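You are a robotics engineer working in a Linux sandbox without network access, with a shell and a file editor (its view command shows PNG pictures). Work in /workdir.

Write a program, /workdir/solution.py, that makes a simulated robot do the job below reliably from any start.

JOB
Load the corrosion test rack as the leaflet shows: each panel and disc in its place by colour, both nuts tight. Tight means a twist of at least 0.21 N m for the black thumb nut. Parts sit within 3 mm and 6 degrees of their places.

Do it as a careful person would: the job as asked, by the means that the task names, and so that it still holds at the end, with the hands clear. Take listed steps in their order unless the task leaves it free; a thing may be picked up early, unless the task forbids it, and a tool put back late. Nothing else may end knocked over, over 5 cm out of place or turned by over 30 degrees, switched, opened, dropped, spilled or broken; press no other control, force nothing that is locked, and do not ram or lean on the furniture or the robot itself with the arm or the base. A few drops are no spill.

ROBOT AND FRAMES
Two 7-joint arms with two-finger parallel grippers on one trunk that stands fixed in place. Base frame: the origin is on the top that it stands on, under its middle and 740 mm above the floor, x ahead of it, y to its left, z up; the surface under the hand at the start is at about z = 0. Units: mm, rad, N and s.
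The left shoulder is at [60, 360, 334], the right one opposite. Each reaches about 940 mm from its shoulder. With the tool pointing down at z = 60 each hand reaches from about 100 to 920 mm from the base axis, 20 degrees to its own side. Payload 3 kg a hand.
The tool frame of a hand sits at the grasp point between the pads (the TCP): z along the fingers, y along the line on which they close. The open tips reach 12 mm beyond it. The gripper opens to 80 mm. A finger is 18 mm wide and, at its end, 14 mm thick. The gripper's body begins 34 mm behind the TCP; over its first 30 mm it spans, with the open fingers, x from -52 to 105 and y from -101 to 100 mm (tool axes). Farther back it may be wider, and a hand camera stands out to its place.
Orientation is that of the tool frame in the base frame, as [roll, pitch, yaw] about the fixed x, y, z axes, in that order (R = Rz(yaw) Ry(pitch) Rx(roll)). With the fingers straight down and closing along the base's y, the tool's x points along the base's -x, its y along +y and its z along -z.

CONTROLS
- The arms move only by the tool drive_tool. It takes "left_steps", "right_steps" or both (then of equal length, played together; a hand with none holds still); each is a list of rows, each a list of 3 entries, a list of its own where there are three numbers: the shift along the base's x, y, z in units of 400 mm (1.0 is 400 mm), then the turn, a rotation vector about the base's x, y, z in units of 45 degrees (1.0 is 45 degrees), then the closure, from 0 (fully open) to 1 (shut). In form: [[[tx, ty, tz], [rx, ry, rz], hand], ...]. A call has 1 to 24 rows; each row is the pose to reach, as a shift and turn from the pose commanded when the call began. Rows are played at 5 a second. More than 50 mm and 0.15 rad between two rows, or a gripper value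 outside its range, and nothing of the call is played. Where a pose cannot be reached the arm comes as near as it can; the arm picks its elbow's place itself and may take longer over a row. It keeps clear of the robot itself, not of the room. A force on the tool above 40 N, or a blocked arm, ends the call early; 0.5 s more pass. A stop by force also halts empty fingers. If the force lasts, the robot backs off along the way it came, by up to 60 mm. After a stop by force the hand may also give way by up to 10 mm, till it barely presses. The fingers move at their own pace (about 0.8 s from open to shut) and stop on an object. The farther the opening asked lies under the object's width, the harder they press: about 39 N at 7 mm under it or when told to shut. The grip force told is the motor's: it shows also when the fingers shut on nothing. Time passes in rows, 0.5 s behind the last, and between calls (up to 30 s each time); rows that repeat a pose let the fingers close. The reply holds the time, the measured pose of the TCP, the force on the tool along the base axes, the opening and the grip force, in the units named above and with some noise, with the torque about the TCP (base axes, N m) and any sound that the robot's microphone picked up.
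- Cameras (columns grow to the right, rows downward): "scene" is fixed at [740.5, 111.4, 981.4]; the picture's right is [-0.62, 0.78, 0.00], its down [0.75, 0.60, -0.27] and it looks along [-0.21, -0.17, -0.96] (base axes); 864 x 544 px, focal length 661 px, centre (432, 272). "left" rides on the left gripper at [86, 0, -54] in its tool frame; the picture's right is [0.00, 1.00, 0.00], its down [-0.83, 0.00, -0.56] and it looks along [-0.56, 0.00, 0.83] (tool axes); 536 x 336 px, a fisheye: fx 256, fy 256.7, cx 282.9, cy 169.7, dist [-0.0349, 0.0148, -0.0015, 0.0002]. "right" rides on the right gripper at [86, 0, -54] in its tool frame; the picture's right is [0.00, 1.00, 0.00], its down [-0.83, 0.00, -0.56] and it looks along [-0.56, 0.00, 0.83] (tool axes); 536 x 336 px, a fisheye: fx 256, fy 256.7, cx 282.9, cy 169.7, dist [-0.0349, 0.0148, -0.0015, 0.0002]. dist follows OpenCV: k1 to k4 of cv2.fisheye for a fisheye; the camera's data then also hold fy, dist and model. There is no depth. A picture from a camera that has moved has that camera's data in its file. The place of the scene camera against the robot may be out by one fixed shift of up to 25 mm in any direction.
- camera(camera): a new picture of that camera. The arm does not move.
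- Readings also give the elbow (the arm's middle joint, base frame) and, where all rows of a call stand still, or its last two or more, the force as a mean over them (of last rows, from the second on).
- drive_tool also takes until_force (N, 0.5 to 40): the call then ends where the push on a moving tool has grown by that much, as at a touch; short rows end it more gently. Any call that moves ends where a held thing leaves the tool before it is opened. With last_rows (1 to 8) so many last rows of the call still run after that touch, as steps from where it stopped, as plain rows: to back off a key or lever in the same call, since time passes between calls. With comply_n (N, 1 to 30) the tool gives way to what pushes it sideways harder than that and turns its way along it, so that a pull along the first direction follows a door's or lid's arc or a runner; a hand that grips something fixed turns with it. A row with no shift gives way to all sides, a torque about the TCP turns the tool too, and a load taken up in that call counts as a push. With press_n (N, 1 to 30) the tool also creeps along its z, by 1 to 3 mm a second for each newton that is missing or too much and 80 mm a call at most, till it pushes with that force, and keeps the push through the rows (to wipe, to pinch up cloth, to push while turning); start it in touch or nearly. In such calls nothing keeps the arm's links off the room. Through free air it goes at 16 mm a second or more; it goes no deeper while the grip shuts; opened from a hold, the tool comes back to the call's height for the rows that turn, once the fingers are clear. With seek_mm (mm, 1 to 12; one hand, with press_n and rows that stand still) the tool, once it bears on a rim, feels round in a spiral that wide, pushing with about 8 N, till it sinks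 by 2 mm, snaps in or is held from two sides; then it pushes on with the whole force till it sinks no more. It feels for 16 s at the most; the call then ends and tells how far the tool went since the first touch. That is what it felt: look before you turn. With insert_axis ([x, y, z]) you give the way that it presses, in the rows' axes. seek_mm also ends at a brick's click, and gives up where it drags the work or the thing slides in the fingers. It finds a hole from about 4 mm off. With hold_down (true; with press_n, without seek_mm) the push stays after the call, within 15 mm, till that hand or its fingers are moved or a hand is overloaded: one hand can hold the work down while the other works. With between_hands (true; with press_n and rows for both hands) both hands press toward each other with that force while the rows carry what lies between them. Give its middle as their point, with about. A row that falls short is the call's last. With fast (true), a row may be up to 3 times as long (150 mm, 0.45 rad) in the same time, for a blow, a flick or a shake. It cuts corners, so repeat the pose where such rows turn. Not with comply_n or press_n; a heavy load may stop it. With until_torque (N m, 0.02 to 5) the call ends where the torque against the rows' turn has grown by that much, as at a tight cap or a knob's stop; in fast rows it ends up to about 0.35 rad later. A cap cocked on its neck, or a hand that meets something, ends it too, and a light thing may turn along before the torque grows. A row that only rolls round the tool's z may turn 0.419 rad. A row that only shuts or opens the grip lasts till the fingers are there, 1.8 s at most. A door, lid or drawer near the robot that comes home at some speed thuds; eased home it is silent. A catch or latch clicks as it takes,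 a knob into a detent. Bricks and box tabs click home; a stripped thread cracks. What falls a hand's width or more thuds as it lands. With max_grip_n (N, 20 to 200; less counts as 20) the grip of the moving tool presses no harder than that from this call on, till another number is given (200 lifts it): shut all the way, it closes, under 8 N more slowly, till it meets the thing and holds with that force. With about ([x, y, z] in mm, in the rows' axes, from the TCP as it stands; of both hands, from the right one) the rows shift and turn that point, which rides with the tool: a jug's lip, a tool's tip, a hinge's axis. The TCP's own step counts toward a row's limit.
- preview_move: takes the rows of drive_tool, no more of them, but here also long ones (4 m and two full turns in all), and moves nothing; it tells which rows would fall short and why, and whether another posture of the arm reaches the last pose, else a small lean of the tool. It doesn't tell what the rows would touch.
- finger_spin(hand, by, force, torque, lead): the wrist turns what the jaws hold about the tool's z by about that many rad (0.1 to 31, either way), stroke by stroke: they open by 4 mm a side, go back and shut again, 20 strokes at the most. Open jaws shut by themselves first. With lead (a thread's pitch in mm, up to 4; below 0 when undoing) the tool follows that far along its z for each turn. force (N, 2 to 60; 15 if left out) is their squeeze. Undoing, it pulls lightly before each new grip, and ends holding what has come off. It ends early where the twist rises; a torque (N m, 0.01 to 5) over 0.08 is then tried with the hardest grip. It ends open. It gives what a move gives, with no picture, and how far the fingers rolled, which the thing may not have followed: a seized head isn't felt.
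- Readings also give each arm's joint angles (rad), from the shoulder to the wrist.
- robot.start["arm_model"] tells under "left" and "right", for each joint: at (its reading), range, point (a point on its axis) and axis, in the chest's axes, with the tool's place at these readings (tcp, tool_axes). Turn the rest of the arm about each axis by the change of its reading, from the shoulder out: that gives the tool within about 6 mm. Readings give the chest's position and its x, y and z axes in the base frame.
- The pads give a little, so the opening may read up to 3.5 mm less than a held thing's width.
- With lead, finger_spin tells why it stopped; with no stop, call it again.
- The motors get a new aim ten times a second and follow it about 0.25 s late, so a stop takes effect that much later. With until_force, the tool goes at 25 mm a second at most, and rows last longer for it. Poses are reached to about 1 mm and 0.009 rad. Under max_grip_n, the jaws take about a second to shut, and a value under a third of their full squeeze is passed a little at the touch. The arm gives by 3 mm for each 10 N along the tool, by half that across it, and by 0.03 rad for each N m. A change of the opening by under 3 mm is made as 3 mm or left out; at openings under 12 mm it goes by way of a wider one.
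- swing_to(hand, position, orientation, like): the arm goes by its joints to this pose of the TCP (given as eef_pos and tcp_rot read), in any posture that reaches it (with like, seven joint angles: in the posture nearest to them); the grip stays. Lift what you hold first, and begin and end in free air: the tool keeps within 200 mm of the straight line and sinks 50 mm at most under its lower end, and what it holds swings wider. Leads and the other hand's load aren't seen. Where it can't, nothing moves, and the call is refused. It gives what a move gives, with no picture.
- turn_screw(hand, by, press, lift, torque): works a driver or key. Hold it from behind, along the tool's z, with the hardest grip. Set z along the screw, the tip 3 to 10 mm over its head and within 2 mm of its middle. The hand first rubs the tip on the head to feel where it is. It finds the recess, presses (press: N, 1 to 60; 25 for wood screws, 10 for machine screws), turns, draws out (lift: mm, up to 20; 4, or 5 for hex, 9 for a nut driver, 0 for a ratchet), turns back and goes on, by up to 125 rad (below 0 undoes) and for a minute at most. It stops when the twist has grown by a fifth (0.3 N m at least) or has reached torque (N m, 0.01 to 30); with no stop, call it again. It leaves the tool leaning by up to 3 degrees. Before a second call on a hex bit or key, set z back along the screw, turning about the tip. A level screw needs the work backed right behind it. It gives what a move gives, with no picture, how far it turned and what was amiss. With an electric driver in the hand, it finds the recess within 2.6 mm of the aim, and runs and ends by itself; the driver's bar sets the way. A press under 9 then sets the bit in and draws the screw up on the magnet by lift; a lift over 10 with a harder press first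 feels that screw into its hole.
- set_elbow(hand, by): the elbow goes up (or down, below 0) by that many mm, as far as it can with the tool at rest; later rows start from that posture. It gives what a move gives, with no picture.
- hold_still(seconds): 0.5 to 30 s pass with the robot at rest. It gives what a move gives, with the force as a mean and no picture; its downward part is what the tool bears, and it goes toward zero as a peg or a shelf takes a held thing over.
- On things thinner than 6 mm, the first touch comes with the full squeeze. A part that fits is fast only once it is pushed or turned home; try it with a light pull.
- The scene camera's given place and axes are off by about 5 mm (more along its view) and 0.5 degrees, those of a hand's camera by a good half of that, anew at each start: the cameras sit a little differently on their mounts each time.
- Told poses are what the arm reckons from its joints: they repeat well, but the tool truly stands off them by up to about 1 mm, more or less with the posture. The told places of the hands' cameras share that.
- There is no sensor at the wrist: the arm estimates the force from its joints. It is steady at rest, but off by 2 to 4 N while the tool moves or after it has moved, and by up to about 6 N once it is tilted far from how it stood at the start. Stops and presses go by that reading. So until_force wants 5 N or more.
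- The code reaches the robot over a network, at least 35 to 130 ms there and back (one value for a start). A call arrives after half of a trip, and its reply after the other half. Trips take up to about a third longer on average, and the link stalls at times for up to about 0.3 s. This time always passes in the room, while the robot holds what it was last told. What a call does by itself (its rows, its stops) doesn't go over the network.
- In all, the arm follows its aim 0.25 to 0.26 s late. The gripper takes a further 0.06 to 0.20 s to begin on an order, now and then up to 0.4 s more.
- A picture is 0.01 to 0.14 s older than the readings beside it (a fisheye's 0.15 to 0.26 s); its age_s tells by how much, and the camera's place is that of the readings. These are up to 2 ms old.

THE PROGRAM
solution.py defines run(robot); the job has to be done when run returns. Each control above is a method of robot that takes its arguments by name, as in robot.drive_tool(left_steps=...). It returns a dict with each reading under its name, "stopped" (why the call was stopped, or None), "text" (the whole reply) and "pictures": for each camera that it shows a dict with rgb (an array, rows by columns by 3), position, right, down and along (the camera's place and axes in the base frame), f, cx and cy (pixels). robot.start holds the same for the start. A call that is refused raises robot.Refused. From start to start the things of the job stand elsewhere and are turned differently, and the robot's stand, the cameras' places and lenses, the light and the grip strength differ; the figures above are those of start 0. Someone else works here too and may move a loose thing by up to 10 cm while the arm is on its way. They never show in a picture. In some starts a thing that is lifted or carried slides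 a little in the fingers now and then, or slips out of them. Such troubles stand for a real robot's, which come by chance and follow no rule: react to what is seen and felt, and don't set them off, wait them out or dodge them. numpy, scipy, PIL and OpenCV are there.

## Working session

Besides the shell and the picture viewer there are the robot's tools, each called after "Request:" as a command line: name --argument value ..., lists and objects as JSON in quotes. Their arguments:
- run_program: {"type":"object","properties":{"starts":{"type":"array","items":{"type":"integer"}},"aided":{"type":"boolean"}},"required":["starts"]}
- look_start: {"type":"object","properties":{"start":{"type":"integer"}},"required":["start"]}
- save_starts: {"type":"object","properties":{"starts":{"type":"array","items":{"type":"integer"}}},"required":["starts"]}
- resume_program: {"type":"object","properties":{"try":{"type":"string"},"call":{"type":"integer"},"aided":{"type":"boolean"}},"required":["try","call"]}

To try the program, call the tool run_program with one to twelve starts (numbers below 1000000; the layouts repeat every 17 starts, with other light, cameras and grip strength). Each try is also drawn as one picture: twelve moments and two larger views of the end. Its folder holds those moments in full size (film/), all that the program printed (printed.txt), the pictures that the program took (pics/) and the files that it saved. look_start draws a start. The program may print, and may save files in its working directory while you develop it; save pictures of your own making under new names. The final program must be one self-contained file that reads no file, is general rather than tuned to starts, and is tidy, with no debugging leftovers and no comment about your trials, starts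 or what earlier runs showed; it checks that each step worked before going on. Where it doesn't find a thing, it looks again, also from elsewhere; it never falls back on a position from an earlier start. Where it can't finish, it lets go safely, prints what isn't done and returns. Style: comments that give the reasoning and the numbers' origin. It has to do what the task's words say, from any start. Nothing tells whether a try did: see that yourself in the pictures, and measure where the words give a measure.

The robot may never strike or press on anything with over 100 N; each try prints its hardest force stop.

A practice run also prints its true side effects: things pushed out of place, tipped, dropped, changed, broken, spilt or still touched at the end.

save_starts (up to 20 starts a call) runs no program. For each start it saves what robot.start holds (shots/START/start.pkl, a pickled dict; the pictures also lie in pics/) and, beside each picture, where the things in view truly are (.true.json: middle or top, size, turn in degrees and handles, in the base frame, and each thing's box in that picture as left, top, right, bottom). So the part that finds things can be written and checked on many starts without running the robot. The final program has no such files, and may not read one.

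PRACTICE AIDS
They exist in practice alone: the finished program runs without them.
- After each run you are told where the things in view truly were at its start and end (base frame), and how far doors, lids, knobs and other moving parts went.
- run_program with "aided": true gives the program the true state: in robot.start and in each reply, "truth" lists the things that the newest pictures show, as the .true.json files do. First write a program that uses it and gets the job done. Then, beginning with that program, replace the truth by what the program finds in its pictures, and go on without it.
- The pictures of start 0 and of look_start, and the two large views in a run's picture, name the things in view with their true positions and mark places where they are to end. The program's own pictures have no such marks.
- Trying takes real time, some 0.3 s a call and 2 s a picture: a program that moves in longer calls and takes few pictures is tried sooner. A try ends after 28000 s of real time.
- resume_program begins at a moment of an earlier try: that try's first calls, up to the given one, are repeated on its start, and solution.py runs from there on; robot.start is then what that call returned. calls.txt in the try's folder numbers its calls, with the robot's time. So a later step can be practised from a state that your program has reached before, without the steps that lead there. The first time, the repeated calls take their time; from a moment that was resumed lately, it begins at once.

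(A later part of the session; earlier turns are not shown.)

```bash
cd /workdir; cat src/d_fit.py src/e_find.py
```

```text
# ---------------------------------------------------------------- fitting shapes to pictures

def prior(frame, shifts, degrees):
    """The information matrix of a pose known to these tolerances along and about frame's axes."""
    R = np.kron(np.eye(2), frame[:3, :3])
    return R @ np.diag(1 / np.r_[shifts, np.radians(degrees)] ** 2) @ R.T


def fit(thing, views, known, others=(), reaches=(3, 3, 2, 2, 1.5, 1.5), around=None):
    """The thing moved onto its edges in the views, held to the pose around by known."""
    around = thing.pose if around is None else around
    for n, reach in enumerate(reaches):
        if n % 3 == 0:
            outlines = [view.outline(thing, others) for view in views]
            outlines = [(apply(inv(thing.pose), P), normals) for P, normals in outlines]
        H, g = known.copy(), known @ twist_to(thing.pose, around)
        for view, (P, normals) in zip(views, outlines):
            dH, dg = view.evidence(apply(thing.pose, P), normals, thing.place, reach)
            H, g = H + dH, g + dg
        thing = thing.at(nudge(thing.pose, np.linalg.solve(H, g)))
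    return thing


def slide(thing, views, shifts, others=(), slack=0.0):
    """The thing at that of the shifts where the views support its edges best, and that support.

    Edges count that lie about slack (mm) off.
    """
    total, count = np.zeros(len(shifts)), 0
    for view in views:
        blur = min((1.0, 1.6, 2.5, 4.0), key=lambda b: abs(b - slack / view.pixel_size(thing.place)))
        P, normals = view.outline(thing, others, spacing=3.0 * blur)
        keep = slice(None, None, 1 + len(P) // 250)
        P, normals = P[keep], normals[keep]
        if len(P):
            total += view.support(P + shifts[:, None], normals, blur).sum(1)
            count += len(P)
    best = total.argmax()
    return thing.at(shift(*shifts[best]) @ thing.pose), total[best] / (count + 8)


def grid(reach, step, heights=(0,)):
    side = np.arange(-np.floor(reach / step), np.floor(reach / step) + 1) * step
    return np.array(list(itertools.product(side, side, heights)), float)


def agreement(thing, views, others=()):
    return slide(thing, views, np.zeros((1, 3)), others)[1]


def calibrate(rack, views, others=()):
    """The camera's true seat on the hand (as a correction to the told one), and the rack.

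    The views show the rack from different sides, so an error of the seat moves it differently
    in each. The task gives that error as about 3 mm and 0.3 degrees; twice that is allowed.
    """
    mount = np.eye(4)
    level = prior(np.eye(4), (50, 50, 1.0), (0.1, 0.1, 20))
    seat = prior(np.eye(4), (6, 6, 6), (0.6, 0.6, 0.6))
    # Each told pose is off by some tenths of a millimetre of its own, which caps a view's weight.
    wobble = inv(prior(np.eye(4), (0.3, 0.3, 0.3), (0.06, 0.06, 0.06)))
    flat = levelled(rack.pose)
    for n in range(2):
        seen = []
        for view in views:
            view.pose = view.told @ mount
            near = slide(rack, [view], grid(9, 1.5, (-4, 0, 4)), others)[0] if n == 0 else rack
            near = fit(near, [view], prior(np.eye(4), (5, 5, 5), (1, 1, 2)), others)
            P, normals = view.outline(near, others)
            seen.append((near.pose, view.evidence(P, normals, near.place, 1.5)[0]))
        H, g = np.zeros((12, 12)), np.zeros(12)
        H[:6, :6], g[:6] = level, level @ twist_to(rack.pose, flat)
        H[6:, 6:], g[6:] = seat, seat @ twist_to(mount, np.eye(4))
        for view, (pose, weight) in zip(views, seen):
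            weight = inv(inv(weight + 1e-6 * np.eye(6)) + wobble)
            # A camera truly moved by a twist shows the rack moved by the opposite one.
            effect = [twist_to(rack.pose, view.pose @ nudge(np.eye(4), -1e-4 * e) @ inv(view.pose) @ rack.pose) / 1e-4
                      for e in np.eye(6)]
            J = np.hstack([np.eye(6), np.array(effect).T])
            H, g = H + J.T @ weight @ J, g + J.T @ weight @ twist_to(rack.pose, pose)
        step = np.linalg.solve(H, g)
        rack, mount = rack.at(nudge(rack.pose, step[:6])), mount @ nudge(np.eye(4), step[6:])
    for view in views:
        view.pose = view.told @ mount
    return mount, rack


# ---------------------------------------------------------------- finding things

CELL = 4.0
# A part that is there has a likeness of about 0.5 to 0.8, an empty place one below 0.25.
SURE, SEEN, LIKELY = 0.55, 0.35, 0.2
# The rack's edges have a support of 0.45 to 0.7, less once it is loaded; a rack that has moved one of 0.2.
RACK_SURE, RACK_SEEN = 0.38, 0.3
score = itemgetter(1)


class Bench:
    """What is known to stand on the table."""

    def __init__(self, mat, shoulders):
        self.mat, self.table = mat, make_table()
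        self.robot = make_robot(shoulders)
        self.rack = make_rack().at(mat.pose)
        self.holders = []
        self.loose = []     # parts still to be fitted
        self.fitted = []    # parts on the rack, in its frame

    @property
    def walls(self):
        return [make_leaflet().at(self.mat.pose), self.robot]

    def parts(self):
        return self.loose + [part.at(self.rack.pose @ part.pose) for part in self.fitted]

    def things(self, but=None):
        fixed = [self.table, self.mat, self.rack, *self.walls]
        return fixed + self.holders + [part for part in self.parts() if part is not but]

    def top(self):
        """The height of the tallest thing that the hands pass over."""
        return max([STUD_TOP] + [part.rim()[:, 2].max() for part in self.parts()])

    def floor(self, P):
        """The height of the top under each point: the table, the mat or the rack's plate."""
        def over(thing, size):
            return (np.abs(apply(inv(thing.pose), P)[..., :2]) < size / 2).all(-1)

        return np.where(over(self.rack, PLATE_SIZE), PLATE_TOP, np.where(over(self.mat, MAT_SIZE), MAT_TOP, 0.0))

    def ground(self, middle=None, radius=np.inf):
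        """A grid of points on the tops, and which of them lie in the open within radius of middle.

        The table ends 43 mm before the mat and 240 mm beside it.
        """
        u, v = np.arange(-330, 206, CELL), np.arange(-600, 600, CELL)
        middle = np.zeros(3) if middle is None else apply(inv(self.mat.pose), middle)
        u, v = np.meshgrid(u[np.abs(u - middle[0]) < radius + 60], v[np.abs(v - middle[1]) < radius + 60])
        P = apply(self.mat.pose, np.dstack([u, v, 0 * u]))
        P[..., 2] = self.floor(P)
        return P, (np.hypot(u - middle[0], v - middle[1]) < radius) & (distance(self.walls, P + 8 * Z) > 4)


def find_mat(views):
    """The mat, to about 20 mm: the rectangle round which the pictures turn from its blue to the wood's brown."""
    cell = 5.0
    xs, ys = np.arange(-200, 1200, cell), np.arange(-900, 900, cell)
    ground = np.stack([*np.meshgrid(xs, ys), np.full((len(ys), len(xs)), MAT_TOP)], -1)
    warming = np.zeros((2, len(ys), len(xs)), np.float32)
    for view in views:
        uv = view.project(ground)
        red, _, blue = np.moveaxis(np.log(sample(view.smooth, uv) + 8), -1, 0)
        warmth = cv2.GaussianBlur(red - blue, (0, 0), 1.5)
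        slope = np.array([cv2.Sobel(warmth, -1, *d, scale=1 / 8) for d in ((1, 0), (0, 1))])
        slope *= cv2.erode(view.inside(uv).astype(np.uint8), np.ones((7, 7)))
        warming += slope / (np.hypot(*slope) + 0.05)
    rim, _ = make_mat().edges(Z, cell)
    outward = np.sign(rim) * (np.abs(rim) > np.r_[MAT_SIZE / 2 - 0.01, np.inf])
    found = []
    for yaw in range(-90, 90, 2):
        cells = np.round(apply(turn(Z, yaw), rim)[:, 1::-1] / cell).astype(int) + 80
        kernels = np.zeros((2, 161, 161), np.float32)
        kernels[:, cells[:, 0], cells[:, 1]] = apply(turn(Z, yaw), outward)[:, :2].T
        score = sum(cv2.filter2D(w, -1, k, borderType=cv2.BORDER_CONSTANT) for w, k in zip(warming, kernels))
        row, column = np.unravel_index(score.argmax(), score.shape)
        found.append((score.max(), xs[column], ys[row], yaw))
    _, x, y, yaw = max(found)
    return make_mat().at(shift(x, y) @ turn(Z, yaw))


def find_flat(thing, views, reach, degrees, others=()):
    """The mat or the rack within reach (mm) and degrees of where it was thought, and how well the views bear it out."""
    tries = [slide(thing.at(thing.pose @ turn(Z, yaw)), views, grid(reach, 3), others, slack=2.5)
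             for yaw in np.arange(-degrees, degrees + 1, 1.5)]
    thing = fit(max(tries, key=score)[0], views, prior(np.eye(4), (5, 5, 0.7), (0.15, 0.15, 2)), others)
    return thing.at(levelled(thing.pose)), agreement(thing, views, others)


def best_views(views, place, count=4):
    """The views that show a place most closely."""
    showing = [view for view in views if sample(view.clear(), view.project(place)) > 0.5]
    return sorted(showing, key=lambda view: view.pixel_size(place))[:count]


def likeness(part, views, others):
    """0 to 1: how well the views bear out the part's edges, and its colour.

    Of a white part only the faces that look up stand out, about a sixth of what is seen.
    """
    skin = part.skin(np.linalg.norm(part.kind.solid.high) / 8)
    tints = [sample(view.tint(part.colour), view.project(skin[view.sees(skin, [part], others)])) for view in views]
    tints = np.concatenate([*tints, np.zeros(5)])
    return agreement(part, views, others) * min(1.0, tints.mean() / (0.12 if part.colour in ("white", "collector") else 0.5))


def rests(kind, colour):
    """The part in each way that it may stand or lie, over the origin of a top at height 0."""
    if kind.holder:
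        yield Part(kind, colour, shift(z=-apply(kind.holder.at, kind.holder.low)[2]), held_up=True)
    for tilt in kind.tilts:
        part = Part(kind, colour, turn(Y, tilt))
        yield part.at(raised(part.pose, -part.rim()[:, 2].min()))


def patches(part, views, ground, searched, limit):
    """The places in ground (a grid of points) over which the views show most of the part's colour."""
    rim = part.rim()
    tops = ground + np.percentile(rim[:, 2], 75) * Z
    side = 2 * int(np.linalg.norm(rim[:, :2], axis=1).max() / CELL) + 1
    shows, total = np.zeros((2, *searched.shape), np.float32)
    for view in views:
        uv = view.project(tops)
        clear = sample(view.clear(), uv)
        area = cv2.boxFilter(clear * sample(view.tint(part.colour), uv), -1, (side, side), normalize=False)
        weight = clear * (400 / np.linalg.norm(tops - view.eye, axis=-1)) ** 3
        # By their roots, so that what all views show counts for more than what only one does.
        shows += weight * np.sqrt(np.maximum(area, 0))
        total += weight
    # Smoothed, so that of the places which take in a whole patch its middle comes first.
    area = cv2.GaussianBlur((CELL * shows / (total + 0.1)) ** 2, (0, 0), max(1, side / 6)) * searched
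    least = 0.1 * cv2.contourArea(cv2.convexHull(rim[:, :2].astype(np.float32)))
    for _ in range(limit):
        if area.max() < least:
            break
        place = ground[np.unravel_index(area.argmax(), area.shape)]
        area[np.linalg.norm((ground - place)[..., :2], axis=-1) < 1.3 * part.kind.reach] = 0
        yield place


def settle(part, views, others, loose=False):
    """The part fitted to its edges, and its likeness. Unless loose it keeps to its rest's height and tilt."""
    known = prior(np.eye(4), (6, 6, 6), (12, 12, 12)) if loose else prior(np.eye(4), (6, 6, 0.5), (0.7, 0.7, 12))
    part = fit(part, views, known, others, reaches=(5, 4, 3, 3, 2, 2, 2, 1.5, 1.5))
    return part, likeness(part, views, others)


def gaping(tube, views):
    """Above 0 if the views bear out that the tube's top is its open end, below 0 if they show the opposite.

    The bore's edge has a support of about 0.6 on an open end, and next to none on a closed one.
    """
    total = 0.0
    for view, side in itertools.product(views, (1, -1)):
        end = tube.pose @ shift(z=side * TUBE.half)
        if angle(view.eye - end[:3, 3], side * tube.axis) < 70:
            bore = Thing("bore", [Turned([(0, 0), (12, 0), (0, 0.1)])], end)
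            total += side * (agreement(bore, [view]) - 0.3)
    return total


def find_parts(kind, colour, count, views, bench, middle=None, radius=np.inf):
    """Up to count parts that the bench doesn't list yet, within radius of middle; each with its likeness."""
    ground, searched = bench.ground(middle, radius)
    others = bench.things()
    searched &= distance(bench.parts() + bench.holders, ground + 8 * Z) > 4
    likes = {}
    for rest in rests(kind, colour):
        sure = apart([part for part in likes if likes[part] > SURE])
        if rest.tilt > 1 and len(sure) >= count:
            break
        rough = []
        for place in patches(rest, views, ground, searched, 4 * count + 16):
            near = best_views(views, place + rest.place, 3)
            if len(near) > 1 and distance(bench.parts() + (sure if rest.tilt > 1 else []), place + rest.place) > 6:
                part, support = max((slide(rest.at(shift(*place) @ turn(Z, yaw) @ rest.pose), near,
                                           grid(kind.reach, 2.5), slack=2) for yaw in rest.headings()), key=score)
                rough.append((part.at(raised(part.pose, -place[2])), support))
        for part, _ in sorted(rough, key=score, reverse=True)[:count + 5]:
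            # Beside the edge of the mat or the plate it may stand on either top.
            floors = np.unique(bench.floor(part.place + grid(6, 6)))
            part, like = max((settle(part.at(raised(part.pose, floor)), best_views(views, part.place), others)
                              for floor in floors), key=score)
            if like > LIKELY and distance(others, part.skin(4)).min() > -3:
                likes[part] = like
    return [(part, likes[part]) for part in apart(sorted(likes, key=likes.get, reverse=True))[:count]]


def apart(parts):
    """The parts without those that would lie inside an earlier one."""
    kept = []
    for part in parts:
        if all(np.linalg.norm(part.place - other.place) > 1.8 * part.kind.solid.high[1] for other in kept):
            kept.append(part)
    return kept
```

```bash
cd /workdir; cat src/f_arm.py src/g_plan.py
```

```text
# ---------------------------------------------------------------- the arms

DOWN = np.diag([-1.0, 1, -1, 1])
FULL_GAP = 80.0


def tool(place, yaw=0.0, lean=0.0):
    """A tool pose with the fingers down; a lean above 0 lifts the hand's camera."""
    return shift(*place) @ turn(Z, yaw) @ turn(Y, lean) @ DOWN


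def steps_between(A, B, mm, rad):
    twist = twist_to(A, B)
    n = int(np.ceil(max(np.linalg.norm(twist[:3]) / mm, np.linalg.norm(twist[3:]) / rad, 1e-6)))
    return [nudge(A, twist * k / n) for k in range(1, n + 1)]


class Arm:
    def __init__(self, robot, side):
        self.robot, self.side = robot, side
        self.note(robot.start)
        self.aim = self.pose
        self.opening = min(self.gap, FULL_GAP)
        self.mount = np.eye(4)
        self.held = None    # the part between the fingers, in the tool's frame
        self.width = 0.0    # and the jaws' opening on it
        model = robot.start["arm_model"][side]
        chest = shift(*robot.start["chest position"])
        chest[:3, :3] = np.array(robot.start["chest axes"]).T
        self.zero, self.limits = np.array(model["at"]), np.array(model["range"])
        self.pivots, self.axes = apply(chest, model["point"]), unit(model["axis"]) @ chest[:3, :3].T
        self.tool_at_zero = self.pose
        self.shoulder = self.pivots[1]
        self.camera = inv(self.pose) @ View(robot.start["pictures"][side]).told
        # With the tool down, this yaw against the arm's own heading is the middle of the last joint's range.
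        self.mid_roll = 0.0
        self.mid_roll = self.posture(self.pose)[6] + np.degrees(self.limits[6].mean() - self.zero[6]) * self.axes[6, 2]

    def note(self, reply):
        self.reply = reply
        self.pose = shift(*reply[self.side + "_eef_pos"])
        self.pose[:3, :3] = Rotation.from_euler("xyz", reply[self.side + "_tcp_rot"]).as_matrix()
        self.gap = reply[self.side + "_finger_gap"]
        self.joints = np.array(reply[self.side + "_joint angles"])

    # ---- reach

    def forward(self, joints):
        """The tool's pose and the Jacobian at these joint angles."""
        T, pivots, axes = np.eye(4), [], []
        turns = Rotation.from_rotvec(self.axes * (joints - self.zero)[:, None]).as_matrix()
        for pivot, axis, R in zip(self.pivots, self.axes, turns):
            pivots.append(apply(T, pivot))
            axes.append(T[:3, :3] @ axis)
            link = shift(*(pivot - R @ pivot))
            link[:3, :3] = R
            T = T @ link
        T = T @ self.tool_at_zero
        return T, np.vstack([np.cross(axes, T[:3, 3] - np.array(pivots)).T, np.array(axes).T])

    def solve(self, pose, joints):
        """Joint angles for a pose, from these on and with the elbow kept up; None out of reach."""
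        scale = np.array([1, 1, 1, 300, 300, 300.0])
        for _ in range(25):
            T, J = self.forward(joints)
            miss, J = twist_to(T, pose) * scale, J * scale[:, None]
            if np.linalg.norm(miss) < 1.0:
                return joints
            back = J.T @ inv(J @ J.T + 100 * np.eye(6))
            elbow_up = -0.3 * joints * np.eye(7)[2]
            step = back @ (miss - J @ elbow_up) + elbow_up
            joints = joints + step * min(1, 0.5 / np.abs(step).max())
        return None

    def room(self, pose):
        """How far (rad) the nearest joint is from its limit at a pose; the elbow also from being stretched."""
        # With the wrist nearer to the shoulder than this, the folded arm meets itself.
        if np.linalg.norm(apply(pose, (0, 0, -210)) - self.shoulder) < 250:
            return -1.0
        joints = self.zero.copy()
        here, there = self.posture(self.tool_at_zero), self.posture(pose)
        joints[6] += np.radians(there[6] - here[6]) * self.axes[6, 2]
        joints[0] += np.radians(self.bearing(there[:3]) - self.bearing(here[:3])) * self.axes[0, 2]
        joints = self.solve(pose, joints)
        if joints is None:
            return -1.0
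        return min((joints - self.limits[:, 0]).min(), (self.limits[:, 1] - joints).min(), joints[3] - 0.6)

    def bearing(self, place):
        return heading(place - self.shoulder)

    def posture(self, pose):
        """A pose as its place, its lean (a rotation vector) and its roll from the middle of the wrist's range."""
        lean = unit(np.cross(-Z, pose[:3, 2])) * np.radians(angle(-Z, pose[:3, 2]))
        yaw = heading(-Rotation.from_rotvec(-lean).apply(pose[:3, 0]))
        return np.r_[pose[:3, 3], lean, (yaw - self.bearing(pose[:3, 3]) - self.mid_roll + 180) % 360 - 180]

    def course(self, start, goal, height, bulk):
        """Poses from start to goal that keep the points bulk (tool frame) above height on the way.

        The roll goes the way that the wrist can, and the hand keeps 280 mm from the shoulder,
        about where the folded elbow meets its limit.
        """
        a, b = self.posture(start), self.posture(goal)
        nearest = min(280, *(np.linalg.norm((p[:3] - self.shoulder)[:2]) for p in (a, b)))
        legs = int(np.ceil(np.abs((b - a) / [110, 110, 110, 0.35, 0.35, 0.35, 20]).max() + 1e-6))
        poses = []
        for p in np.linspace(a, b, legs + 1):
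            out = p[:2] - self.shoulder[:2]
            p[:2] = self.shoulder[:2] + unit(out) * max(np.linalg.norm(out), nearest)
            pose = nudge(tool(p[:3], p[6] + self.mid_roll + self.bearing(p[:3])), np.r_[0, 0, 0, p[3:6]])
            poses.append(raised(pose, max(0, height - apply(pose, bulk)[:, 2].min())))
        return poses + [goal]

    def reaches(self, poses):
        """Whether the robot itself finds that the hand can go through these poses."""
        reply = self.robot.preview_move(**{self.side + "_steps": self.rows(poses[-24:])})
        return "fall short" not in reply["text"]

    # ---- motion

    def rows(self, poses):
        rows, last = [], np.zeros(3)
        for pose in poses:
            step, rotation = np.split(twist_to(self.aim, pose), 2)
            # Beyond half a turn the rotation vector has to go on growing instead of jumping round.
            last = min(rotation, rotation - 2 * np.pi * unit(rotation), key=lambda r: np.linalg.norm(r - last))
            rows.append([(step / 400).tolist(), (last / (np.pi / 4)).tolist(), float(1 - self.opening / FULL_GAP)])
        return rows

    def drive(self, poses, **options):
        """Play poses as rows; returns why that was stopped, or None."""
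        for first in range(0, len(poses), 24):
            now = poses[first:first + 24]
            self.note(self.robot.drive_tool(**{self.side + "_steps": self.rows(now)}, **options))
            # Rows count from the commanded pose, which isn't told. The measured one scatters
            # by 1 mm round it, so it corrects the reckoning only a little, unless that is lost.
            off = twist_to(now[-1], self.pose)
            lost = self.reply["stopped"] or np.linalg.norm(off[:3]) > 3 or np.linalg.norm(off[3:]) > 0.03
            self.aim = self.pose if lost else nudge(now[-1], 0.3 * off)
            if self.reply["stopped"]:
                return self.reply["stopped"]
        return None

    def move(self, *poses, pace=40.0, **options):
        """Go straight through the poses, pace mm a row, and rest for a row."""
        rows = [self.aim]
        for pose in poses:
            rows += steps_between(rows[-1], pose, pace, 0.13)
        return self.drive(rows[1:] + rows[-1:], **options)

    def jaws(self, opening, **options):
        self.opening = float(np.clip(opening, 0, FULL_GAP))
        return self.drive([self.aim], **options)

    def twist(self):
        """The torque on the tool about the vertical, at rest."""
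        self.note(self.robot.hold_still(seconds=0.5))
        return self.reply[self.side + "_torque"][2]

    def look(self):
        """A picture of the hand's camera; the arm has by then crept on, as the camera's place tells."""
        view = View(self.robot.camera(camera=self.side)["pictures"][self.side], self.mount)
        self.pose = view.told @ inv(self.camera)
        view.blockers = [HAND.at(self.pose), make_fingers(self.gap).at(self.pose)]
        return view


# ---------------------------------------------------------------- choosing grasps
# Each function here lists tool poses, the best first. What costs time to check is left to Space.

@dataclass(eq=False)
class Grasp:
    part: Part              # turned so that its frame's top is the end that is gripped
    pose: np.ndarray        # the tool's
    width: float
    opening: float = 0.0    # of the jaws on the way in

    @property
    def held(self):
        return self.part.at(inv(self.pose) @ self.part.pose)


def lean_of(pose):
    return angle(pose[:3, 2], -Z)


def strain(arm, pose):
    """How awkward a pose is for an arm: a lean of 20 degrees counts like a roll of 90 from the middle."""
    return lean_of(pose) / 20 + (arm.posture(pose)[6] / 90) ** 2


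def by_cost(options):
    return [option for option, _ in sorted(options, key=score)]


def grasps(arm, part):
    """The ways to pinch a part from above; the hand meets the table beyond a lean of about 50 degrees."""
    kind, options = part.kind, []
    flips = [np.eye(4), turn(X, 180)] if kind.reversible else [np.eye(4)]
    askews = np.arange(-90, 91, 7.5) if kind.reversible else np.arange(-180, 180, 7.5)
    hands = [turn(Y, askew) @ DOWN @ shift(z=-kind.depth) for askew in askews]
    for (n, (grip, width)), flip, spin in itertools.product(enumerate(kind.grips), flips, part.spins()):
        turned = part.at(part.pose @ flip @ spin)
        for askew, hand in zip(askews, hands):
            pose = turned.pose @ grip @ hand
            slope = abs(pose[2, 1])
            if pose[2, 2] < -np.cos(np.radians(53)) and slope < 0.2 + np.sin(np.radians(part.tilt % 90)) * (part.tilt < 60):
                options.append((Grasp(turned, pose, width), strain(arm, pose) + abs(askew) / 12 + 15 * slope + 4 * n))
    return by_cost(options)


def placings(arm, held, pose, towards):
    """The tool poses that bring a held part to pose, best those in which the camera looks towards a point."""
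    options = []
    for spin in held.spins():
        at = pose @ spin @ inv(held.pose)
        if lean_of(at) < 66:
            options.append((at, strain(arm, at) + angle(-at[:3, 0] * [1, 1, 0], (towards - at[:3, 3]) * [1, 1, 0]) / 90))
    return by_cost(options)


def settings(arm, held, spot, steepest):
    """The tool poses that set a held part down over spot, each with the part as it then comes to rest.

    Only rests count that are tilted by less than steepest, the more upright the better.
    """
    kind, options = held.kind, []
    for lean in np.arange(-60, 61, 5):
        part = held.at(tool((0, 0, 0), 0, lean) @ held.pose)
        low = part.rim()[:, 2].min()
        for rest in rests(kind, held.colour):
            off = abs(part.tilt - rest.tilt)
            if rest.held_up or rest.tilt >= steepest or off > max(4, kind.righting * (rest.tilt != 70)):
                continue
            for yaw in range(0, 360, 15):
                over = shift(*spot) @ turn(Z, yaw)
                pose = over @ shift(*-part.place[:2], -low) @ tool((0, 0, 0), 0, lean)
                lying = rest.at(over @ turn(Z, heading(part.axis)) @ rest.pose)
                options.append(((pose, lying), strain(arm, pose) + off / 8 + rest.tilt / 10))
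    return by_cost(options)


class Space:
    """What a hand has to keep clear of: the large things as they are, the small ones as points on their skins."""

    def __init__(self, bench, but=None):
        self.large = [bench.table, bench.mat, *bench.walls]
        self.points = np.vstack([thing.skin(4) for thing in [bench.rack, *bench.holders, *bench.parts()]
                                 if thing is not but])
        self.body = HAND.skin(40)

    def fingers_clear(self, pose, opening, margin):
        """The fingers may come as near as 0.7 mm to a top, since that is felt and does no harm."""
        fingers = make_fingers(opening).at(pose)
        return distance(self.large, fingers.skin(10)).min() > 0.7 and fingers.distance(self.points, 8).min() > margin

    def body_clear(self, pose, margin):
        return (distance(self.large, apply(pose, self.body)).min() > margin
                and HAND.at(pose).distance(self.points, margin + 1).min() > margin)

    def admit(self, grasp, margin):
        """The grasp with the widest opening that fits, up to 3 mm shallower if need be; or None."""
        if self.body_clear(grasp.pose, 3 + 2 * margin):
            for back, play in itertools.product((0, 1.5, 3), (14, 8)):
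                pose = grasp.pose @ shift(z=-back)
                if self.fingers_clear(pose, grasp.width + play, margin):
                    return Grasp(grasp.part, pose, grasp.width, grasp.width + play)
        return None

    def lowest(self, pose, axis, seat, opening):
        """How far up the axis from pose the hand has to stop on its way to a seat; None if that is too early."""
        for height in np.arange(0, seat.way - seat.least + 0.1, 2.0):
            at = shift(*(height * axis)) @ pose
            if self.body_clear(at, 4) and self.fingers_clear(at, opening, 0.5):
                return height
        return None


def free_spots(bench, near, but=None):
    """Places on the mat with the most room round them, the nearer the better."""
    P = apply(bench.mat.pose, list(itertools.product(range(-100, 121, 20), range(-320, 321, 20), [MAT_TOP])))
    things = [thing for thing in [bench.rack, *bench.holders, *bench.parts(), *bench.walls] if thing is not but]
    room = distance(things, P + 12 * Z, within=90)
    spots = []
    for spot in P[np.argsort(np.linalg.norm(P - near, axis=1) / 10 - room + 1e3 * (room < 35))]:
        if all(np.linalg.norm(spot - other) > 60 for other in spots):
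            spots.append(spot)
    return spots[:4]
```

```bash
cd /workdir; cat src/h_job.py
```

```text
# ---------------------------------------------------------------- the job

# Out to the side and above the leaflet, where a hand is in the way of neither the other one nor its view.
PARKS = {"right": tool((380, -520, 330)), "left": tool((400, 480, 330))}
# The force reading is off by up to 4 N in motion, and the loose rack slides from about 30 N on.
TOUCH, PUSH = 9, 8
# The jaws read about this much under a held part's width, and open this much beyond it to let go.
PAD_GIVE, RELEASE = 0.7, 8
# The twist asked for, and the one aimed at, since a single measurement scatters by 0.06 N m.
NUT_TIGHT, NUT_SPUN = 0.21, 0.3


class Mishap(Exception):
    """A step went wrong in a way that a new attempt may mend."""


class Hopeless(Exception):
    """The job can't be finished."""


class Job:
    def __init__(self, robot):
        self.robot = robot
        self.arms = [Arm(robot, side) for side in PARKS]
        mat = find_mat([View(picture) for picture in robot.start["pictures"].values()])
        self.bench = Bench(mat, [arm.shoulder for arm in self.arms])
        self.todo = list(leaflet_steps())
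        self.parked = set()

    # ---- getting about

    def route(self, arm, goal):
        """Poses that take a hand to goal over all that stands on the table, or None."""
        for other in self.arms:
            if other is not arm:
                self.park(other)
        bulk = BULK if arm.held is None else np.vstack([BULK, arm.held.rim()])
        for height in (self.bench.top() + 15, 290):
            path = arm.course(arm.aim, goal, height, bulk)
            if all(distance(self.bench.walls, apply(pose, bulk)).min() > 8 for pose in path[1:-1]):
                return path if arm.reaches(path) else None
        return None

    def follow(self, arm, *poses, **options):
        self.parked.discard(arm)
        stopped = arm.move(*poses, **options)
        self.check_grip(arm)
        if stopped:
            raise Mishap(f"the {arm.side} hand was stopped on its way")

    def park(self, arm):
        if arm not in self.parked:
            arm.move(*arm.course(arm.aim, PARKS[arm.side], 290, BULK))
            self.parked.add(arm)

    def arms_for(self, place):
        """The arms, first the one that has the place nearer to the middle of its reach."""
        return sorted(self.arms, key=lambda arm: abs(np.linalg.norm((place - arm.shoulder)[:2]) - 420))

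    # ---- looking

    def look(self, arm):
        view = arm.look()
        view.blockers += self.bench.walls
        return view

    def view_of(self, arm, target, span, yaw, lean):
        """A picture of target from span mm away, with the tool about at that yaw and lean; None out of reach."""
        space = Space(self.bench)
        changes = sorted(itertools.product(range(-180, 180, 15), (0, -10, -20, 12, 24)),
                         key=lambda change: abs(change[0]) / 30 + abs(change[1]) / 10)
        for more_yaw, more_lean in changes:
            pose = tool((0, 0, 0), yaw + more_yaw, lean + more_lean)
            camera = pose @ arm.camera
            pose = shift(*(target - camera[:3, 3] - span * camera[:3, 2])) @ pose
            too_low = max(0, self.bench.top() + 15 - apply(pose, BULK)[:, 2].min())
            pose = shift(*(camera[:3, 2] * too_low / camera[2, 2])) @ pose
            path = arm.room(pose) > 0.15 and space.body_clear(pose, 25) and self.route(arm, pose)
            if path:
                self.follow(arm, *path)
                return self.look(arm)
        return None

    def views_round(self, target, span, yaws=None, lean=0):
        """Pictures of target from two sides, by the better arm that can take them."""
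        for arm in self.arms_for(target):
            around = yaws or [arm.bearing(target) + arm.mid_roll + roll for roll in (-55, 55)]
            views = [view for view in (self.view_of(arm, target, span, yaw, lean) for yaw in around) if view]
            if len(views) > 1:
                return views
        return []

    def sweep(self, arm, yaw, lean):
        """Pictures of the arm's half of the table, from its end to the middle."""
        side = np.sign(arm.shoulder[1])
        views = [self.view_of(arm, apply(self.bench.mat.pose, (20, side * v, 0)), 380,
                              heading(self.bench.mat.pose[:3, 0]) + yaw, lean) for v in (430, 250, 70)]
        return [view for view in views if view]

    def survey(self):
        """Look over the table, calibrate both hand cameras on the rack, and list the parts."""
        bench, views = self.bench, []
        for arm in self.arms:
            # The panels on the left would be edge-on from straight above, so that half is seen aslant.
            seen = self.sweep(arm, *((0, 24) if arm.side == "right" else (180, 12)))
            if not views:
                self.locate_rack(seen[-1:], 130)
            side = np.sign(arm.shoulder[1])
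            middle = arm.bearing(bench.rack.place) + arm.mid_roll
            close = [self.view_of(arm, bench.rack.place + 40 * Z, 200, middle + side * roll, lean)
                     for roll, lean in ((70, 20), (-20, -10), (-110, 10))]
            close = [view for view in close if view]
            arm.mount, rack = calibrate(bench.rack, close)
            if agreement(rack, close) < RACK_SURE:
                raise Hopeless("the rack isn't where it seemed to be")
            bench.rack = rack.at(levelled(rack.pose))
            for view in seen:
                view.pose = view.told @ arm.mount
            views += seen + close
        bench.mat = find_flat(bench.mat, views, 36, 3)[0]
        self.take_stock(views)
        for yaw in (90, -90):
            if self.missing():
                views += [view for arm in self.arms for view in self.sweep(arm, yaw, 10)]
                self.take_stock(views)

    def locate_rack(self, views, reach):
        """Find the rack anew, in more pictures if these don't show it."""
        bench = self.bench
        rack, seen = find_flat(bench.rack, views, reach, 9, bench.loose)
        if seen < RACK_SURE:
            views = self.views_round(bench.rack.place, 330)
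            rack, seen = find_flat(bench.rack, views, 150, 45, bench.loose)
        if seen < RACK_SURE:
            raise Hopeless("the rack isn't found")
        bench.rack = rack

    def missing(self):
        """How many parts of each kind and colour are still needed but not listed."""
        needed = Counter((seat.part.kind, seat.part.colour) for seat in self.todo)
        return needed - Counter((part.kind, part.colour) for part in self.bench.loose)

    def take_stock(self, views, middle=None, radius=np.inf):
        """List the missing parts that the views show. Coloured ones first, which no other can be taken for."""
        bench, missing = self.bench, self.missing()
        for kind, colour in sorted(missing, key=lambda key: (key[1] in ("white", "collector"), -key[0].half)):
            if kind is SPACER and middle is None:
                bench.holders += [cup for cup, like in find_parts(CUP, "collector", 1, views, bench) if like > SURE]
            count = missing[kind, colour]
            for part, like in find_parts(kind, colour, count + (middle is not None), views, bench, middle, radius):
                if not count:
                    break
                # A panel in its stand has few edges that show from above, and nothing else looks like it.
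                plain = part.tilt < 5 and like > (LIKELY if kind is PANEL and colour != "white" else SURE)
                part = part if plain and middle is None else self.inspect(part)
                if part:
                    count -= 1
                    bench.loose.append(part)
                    if part.held_up:
                        bench.holders.append(part.holder())

    def inspect(self, part):
        """The part as close pictures from two sides show it, whatever it leans on; None if they don't."""
        if part.kind is TUBE and 45 < part.tilt < 135:
            # A low look at each end tells which of them is open.
            views = self.views_round(part.place, 170, [heading(part.axis) + yaw for yaw in (15, 165)], lean=-18)
        else:
            views = self.views_round(part.place, 170)
        others = self.bench.things()
        part = slide(part, views, grid(8, 1.5), others, slack=1)[0]
        rested, like = settle(part, views, others)
        leaning, better = settle(rested, views, others, loose=True)
        part, like = (leaning, better) if better > like + 0.05 else (rested, like)
        if part.kind is TUBE and gaping(part, views) < 0:
            part = part.at(part.pose @ turn(Y, 180))
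        return part if like > SEEN else None

    def search(self, place, radius):
        """Look for the missing parts round a place."""
        place = np.r_[place[:2], MAT_TOP]
        self.take_stock(self.views_round(place, 200 + radius), place, radius)

    # ---- picking up

    def choose(self, seat):
        """A loose part for the seat: one that stands upright if there is any."""
        for yaw in (None, 0, 120, -120):
            if yaw is not None:
                self.take_stock([view for arm in self.arms for view in self.sweep(arm, yaw, 15)])
            parts = [part for part in self.bench.loose if (part.kind, part.colour) == (seat.part.kind, seat.part.colour)]
            if parts:
                return min(parts, key=lambda part: part.tilt > 20)
        raise Hopeless(f"no {seat.part.name} is to be found")

    def plans(self, part, seat):
        """(arm, grasp, steepest): first the grasps in which the part can go straight to its seat.

        Then those from which it can be set down more upright, and at last those that just get
        it out of a tight place; steepest is the tilt which it is then to stay under.
        """
        bench, space = self.bench, Space(self.bench, part)
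        arms = self.arms_for(part.place)
        options = {arm: grasps(arm, part) for arm in arms}
        spots = free_spots(bench, part.place, part)
        for steepest, margin, arm in itertools.product((None, part.tilt - 10, part.tilt + 25), (4, 1.5), arms):
            dead_ends = set()
            for grasp in options[arm]:
                held = grasp.held
                way_on = tuple(np.round(held.axis, 1)), grasp.width
                if way_on in dead_ends or steepest is None and angle(held.axis, -Z) > part.kind.askew:
                    continue
                grasp = space.admit(grasp, margin)
                if not grasp or min(arm.room(grasp.pose), arm.room(raised(grasp.pose, 130))) < 0.1:
                    continue
                onward = (self.seatings(arm, grasp.held, grasp.width, seat, space) if steepest is None
                          else self.set_downs(arm, grasp.held, grasp.width, spots, steepest, space))
                if next(onward, None):
                    yield arm, grasp, steepest
                else:
                    dead_ends.add(way_on)

    def seatings(self, arm, held, width, seat, space):
        """The tool poses with the held part in its seat, each with how far above it the hand has to stop."""
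        goal = self.bench.rack.pose @ seat.part.pose
        for pose in placings(arm, held, goal, self.bench.rack.place):
            height = space.lowest(pose, goal[:3, 2], seat, width + RELEASE)
            if height is not None and min(arm.room(pose), arm.room(raised(pose, seat.way + 30))) > 0.1:
                yield pose, height

    def set_downs(self, arm, held, width, spots, steepest, space):
        for spot in spots:
            for pose, rest in settings(arm, held, spot, steepest):
                if (space.body_clear(pose, 6) and space.fingers_clear(raised(pose, 0.5), width + RELEASE, 3)
                        and rest.distance(space.points).min() > 8 and min(arm.room(pose), arm.room(raised(pose, 130))) > 0.1):
                    yield pose, rest

    def pick(self, part, seat):
        """Take a part; returns the arm, and the tilt under which the part has to be set down first, if at all."""
        bench = self.bench
        for arm, grasp, steepest in itertools.islice(self.plans(part, seat), 60):
            path = self.route(arm, raised(grasp.pose, 45))
            if path and arm.reaches(path + [grasp.pose]):
                break
        else:
            raise Hopeless(f"the {part.name} lies where no hand can take it")
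        arm.opening = grasp.opening
        self.follow(arm, *path)

        # The last look: it tells the place to half a millimetre, and whether the part is still there.
        view, others = self.look(arm), bench.things(part)
        seen, like = settle(slide(grasp.part, [view], grid(7, 1), others)[0], [view], others)
        bench.loose.remove(part)
        if like < SEEN:
            self.search(part.place, 130)
            raise Mishap(f"the {part.name} was no longer where it had been")
        pose = seen.pose @ inv(grasp.held.pose)
        stopped = arm.move(raised(pose, 22), pace=25) or arm.move(pose, pace=6, until_force=TOUCH)
        if stopped and np.linalg.norm(arm.pose[:3, 3] - pose[:3, 3]) > 2.5:
            arm.move(raised(arm.aim, 45))
            self.search(part.place, 60)
            raise Mishap(f"the fingers met something above the {part.name}")
        arm.jaws(0, max_grip_n=part.kind.squeeze)
        if abs(arm.gap + PAD_GIVE - grasp.width) > 2:
            arm.jaws(grasp.opening)
            arm.move(raised(arm.aim, 45))
            self.search(part.place, 130)
            raise Mishap(f"the jaws didn't shut on the {part.name}")
        # The jaws draw the part to their middle.
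        held = inv(arm.pose) @ seen.pose
        arm.held, arm.width = seen.at(shift(y=-(grasp_centre(held, seen.kind))[1]) @ held), arm.gap
        self.follow(arm, raised(arm.aim, 30), pace=12)
        return arm, steepest

    def check_grip(self, arm):
        """If the part has slipped out, find it again."""
        if arm.held is not None and arm.gap < arm.width - 1.8:
            name, arm.held = arm.held.name, None
            arm.jaws(30)
            self.search(arm.pose[:3, 3], 220)
            raise Mishap(f"the {name} slipped out of the fingers")

    def set_down(self, arm, steepest):
        """Put the held part on a free spot of the mat."""
        space = Space(self.bench)
        spots = free_spots(self.bench, arm.pose[:3, 3])
        for pose, rest in itertools.islice(self.set_downs(arm, arm.held, arm.width, spots, steepest, space), 40):
            path = self.route(arm, raised(pose, 20))
            if path and arm.reaches(path + [pose]):
                break
        else:
            raise Hopeless(f"there is no place to put the {arm.held.name} down")
        self.follow(arm, *path)
        arm.move(raised(pose, -2), pace=4, until_force=6)
        self.check_grip(arm)
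        self.let_go(arm, Z)
        self.bench.loose.insert(0, rest)

    def let_go(self, arm, axis, by=50):
        arm.held = None
        arm.jaws(arm.width + RELEASE)
        arm.drive([arm.aim] * 2)
        arm.move(shift(*(by * axis)) @ arm.aim, pace=15)

    # ---- fitting

    def sight(self, arm):
        """One picture for how the part lies in the fingers and where the rack is; returns the rack as seen."""
        bench, view = self.bench, self.look(arm)
        held = arm.held.at(arm.pose @ arm.held.pose)
        # Between flat pads it can slide along them and turn about the line on which they close.
        slips = [x * arm.pose[:3, 0] + z * arm.pose[:3, 2] for x in range(-6, 7) for z in range(-6, 10)]
        tries = [slide(held.at(arm.pose @ turn(Y, degrees) @ arm.held.pose), [view], np.array(slips))
                 for degrees in range(-24, 25, 4)]
        tries = [fit(start, [view], prior(arm.pose, (2, 0.5, 2), (1, 4, 1))) for start in (held, max(tries, key=score)[0])]
        stayed, slid = (agreement(part, [view]) for part in tries)
        held = tries[int(slid > stayed + 0.05)]
        arm.held = held.at(inv(arm.pose) @ held.pose)

        others = [held, *bench.parts()]
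        known = prior(np.eye(4), (5, 5, 0.7), (0.15, 0.15, 2))
        rack = fit(slide(bench.rack, [view], grid(4, 1), others)[0], [view], known, others)
        if agreement(rack, [view], others) < RACK_SEEN:
            return None
        bench.rack = rack.at(levelled(rack.pose))
        return rack

    def insert(self, arm, seat):
        """Bring the held part over its seat, lower it in, and leave the hand there."""
        bench = self.bench
        for attempt in range(4):
            space = Space(bench)
            axis = (bench.rack.pose @ seat.part.pose)[:3, 2]
            for pose, height in self.seatings(arm, arm.held, arm.width, seat, space):
                over = shift(*((seat.way + 10) * axis)) @ pose
                near = np.linalg.norm(twist_to(arm.aim, over) * [1, 1, 1, 60, 60, 60]) < 25
                path = [over] if near else self.route(arm, over)
                if path and arm.reaches(path + [shift(*(height * axis)) @ pose]):
                    break
            else:
                raise Mishap(f"the hand can't bring the {seat.name}")
            self.follow(arm, *path)
            rack = self.sight(arm)
            if rack is None:
                self.locate_rack([], 0)
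                continue
            goal = rack.pose @ seat.part.pose
            axis = goal[:3, 2]
            pose = min((goal @ turn(Z, degrees) @ inv(arm.held.pose) for degrees in range(0, 360, 180 if seat.part.kind is PANEL else 1)),
                       key=lambda option: np.linalg.norm(twist_to(arm.aim, option)[3:]))
            height = space.lowest(pose, axis, seat, arm.width + RELEASE)
            if height is None:
                continue

            def sunk():
                return seat.way - (arm.pose[:3, 3] - pose[:3, 3]) @ axis

            def along(mm):
                return shift(*(mm * axis)) @ pose

            self.follow(arm, along(seat.way + 3), pace=10)
            end = along(height or -1.5)
            arm.move(end, pace=5, until_force=TOUCH)
            self.check_grip(arm)
            if sunk() < seat.least:
                arm.drive([arm.aim] * 3, press_n=PUSH, seek_mm=4 + attempt, insert_axis=(-axis).tolist())
                self.check_grip(arm)
            if sunk() >= seat.least:
                return axis
            self.follow(arm, shift(*((sunk() + 10) * axis)) @ arm.aim, pace=10)
        raise Mishap(f"the {seat.name} won't go in")

    def tighten(self, arm):
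        """Run the nut down its stud, and go on until its twist is measured to be over NUT_TIGHT."""
        arm.held = None
        arm.jaws(arm.width + RELEASE)
        arm.move(tool(arm.aim[:3, 3], heading(-arm.aim[:3, 0])))
        for _ in range(8):
            # It goes down by about 1.5 mm a turn, and a call lasts for some three turns.
            arm.note(self.robot.finger_spin(hand=arm.side, by=31, lead=1.5, force=15, torque=NUT_SPUN))
            arm.aim = arm.pose
            if arm.reply["stopped"]:
                twists = [self.wrench(arm) for _ in range(3)]
                while 0.1 < np.mean(twists[-3:]) and len(twists) < 10 and (len(twists) < 5 or np.mean(twists[-3:]) < NUT_SPUN):
                    twists.append(self.wrench(arm))
                if np.mean(twists[-3:]) > NUT_TIGHT:
                    return
        raise Hopeless("a nut doesn't get tight")

    def wrench(self, arm):
        """Twist the nut on by 10 degrees with the hardest grip; returns the torque that it then withstands.

        The reading is off by up to 0.1 N m after each move, but stays so while only the jaws open.
        The pads slip on the ribs at about 0.45 N m, so this can't overdo it.
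        """
        start = arm.aim
        arm.jaws(0)
        arm.drive([nudge(start, np.r_[0, 0, 0, 0, 0, -np.radians(degrees)]) for degrees in (2, 4, 6, 8, 10, 10)])
        loaded = arm.twist()
        arm.jaws(arm.width + RELEASE + 4)
        twist = loaded - arm.twist()
        arm.move(start)
        return twist

    def standing(self, part, views, way):
        """The part as the views show it, up to way mm up its axis from where it belongs, and its likeness."""
        others = self.bench.things()
        tries = [slide(part, views, grid(1, 1), others)[0],
                 slide(part, views, np.arange(0, way, 1.0)[:, None] * part.axis, others)[0]]
        tries = [fit(start, views, prior(np.eye(4), (1, 1, 1.5), (2, 2, 2)), others) for start in tries]
        home, high = (likeness(seen, views, others) for seen in tries)
        return (tries[1], high) if high > home + 0.1 else (tries[0], home)

    def check_seat(self, arm, seat):
        """See that the part has stayed where it was let go and has sunk all the way; else list it as loose again."""
        part = seat.part.at(self.bench.rack.pose @ seat.part.pose)
        views = [self.look(arm)]
        for again in (False, True):
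            views += self.views_round(part.place, 170) if again else []
            seen, like = self.standing(part, views, seat.way + 5)
            # It was felt to go in, so a poor likeness alone doesn't prove it gone.
            if like > (LIKELY if again else SEEN) and (seen.place - part.place) @ part.axis < 2.8:
                return
        if like > SEEN:
            self.bench.loose.insert(0, seen)
        else:
            self.search(part.place, 220)
        raise Mishap(f"the {seat.name} isn't home")

    # ---- the steps

    def make_room(self):
        """Move out of the way what the panels would shut in between the rack and the leaflet."""
        bench = self.bench
        for part in list(bench.loose):
            if not part.held_up and bench.rack.distance(part.place, 130) < 130:
                seat = next(seat for seat in self.todo if seat.part.kind is part.kind)
                bench.fitted = [seat.part for seat in self.todo if seat.part.kind is PANEL]
                shut_in = next(self.plans(part, seat), None) is None
                bench.fitted = []
                if shut_in and next(self.plans(part, seat), None):
                    with self.mending():
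                        self.set_down(self.pick(part, seat)[0], 181)

    @contextmanager
    def mending(self):
        """After a mishap, go on with empty hands."""
        try:
            yield
        except Mishap as mishap:
            print(f"Trying again: {mishap}.")
            self.empty_hands()

    def empty_hands(self):
        for arm in self.arms:
            if arm.held is not None:
                with self.mending():
                    self.set_down(arm, 181)

    def fill(self, seat):
        for _ in range(8):
            with self.mending():
                arm, steepest = self.pick(self.choose(seat), seat)
                if steepest is not None:
                    self.set_down(arm, steepest)
                    continue
                axis = self.insert(arm, seat)
                if seat.part.kind is NUT:
                    self.tighten(arm)
                self.let_go(arm, axis, 45)
                self.check_seat(arm, seat)
                return
        raise Hopeless(f"the {seat.name} failed time and again")

    def run(self):
        self.survey()
        self.make_room()
        while self.todo:
            self.fill(self.todo[0])
            self.bench.fitted.append(self.todo.pop(0).part)


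def grasp_centre(held, kind):
    return apply(held @ kind.grips[0][0], (0, 0, 0))


def run(robot):
    job = Job(robot)
    try:
        job.run()
    except (Hopeless, Mishap, robot.Refused) as trouble:
        print(f"Stopped: {trouble}. Not done: {', '.join(seat.name for seat in job.todo)}.")
    for arm in job.arms:
        job.park(arm)
```

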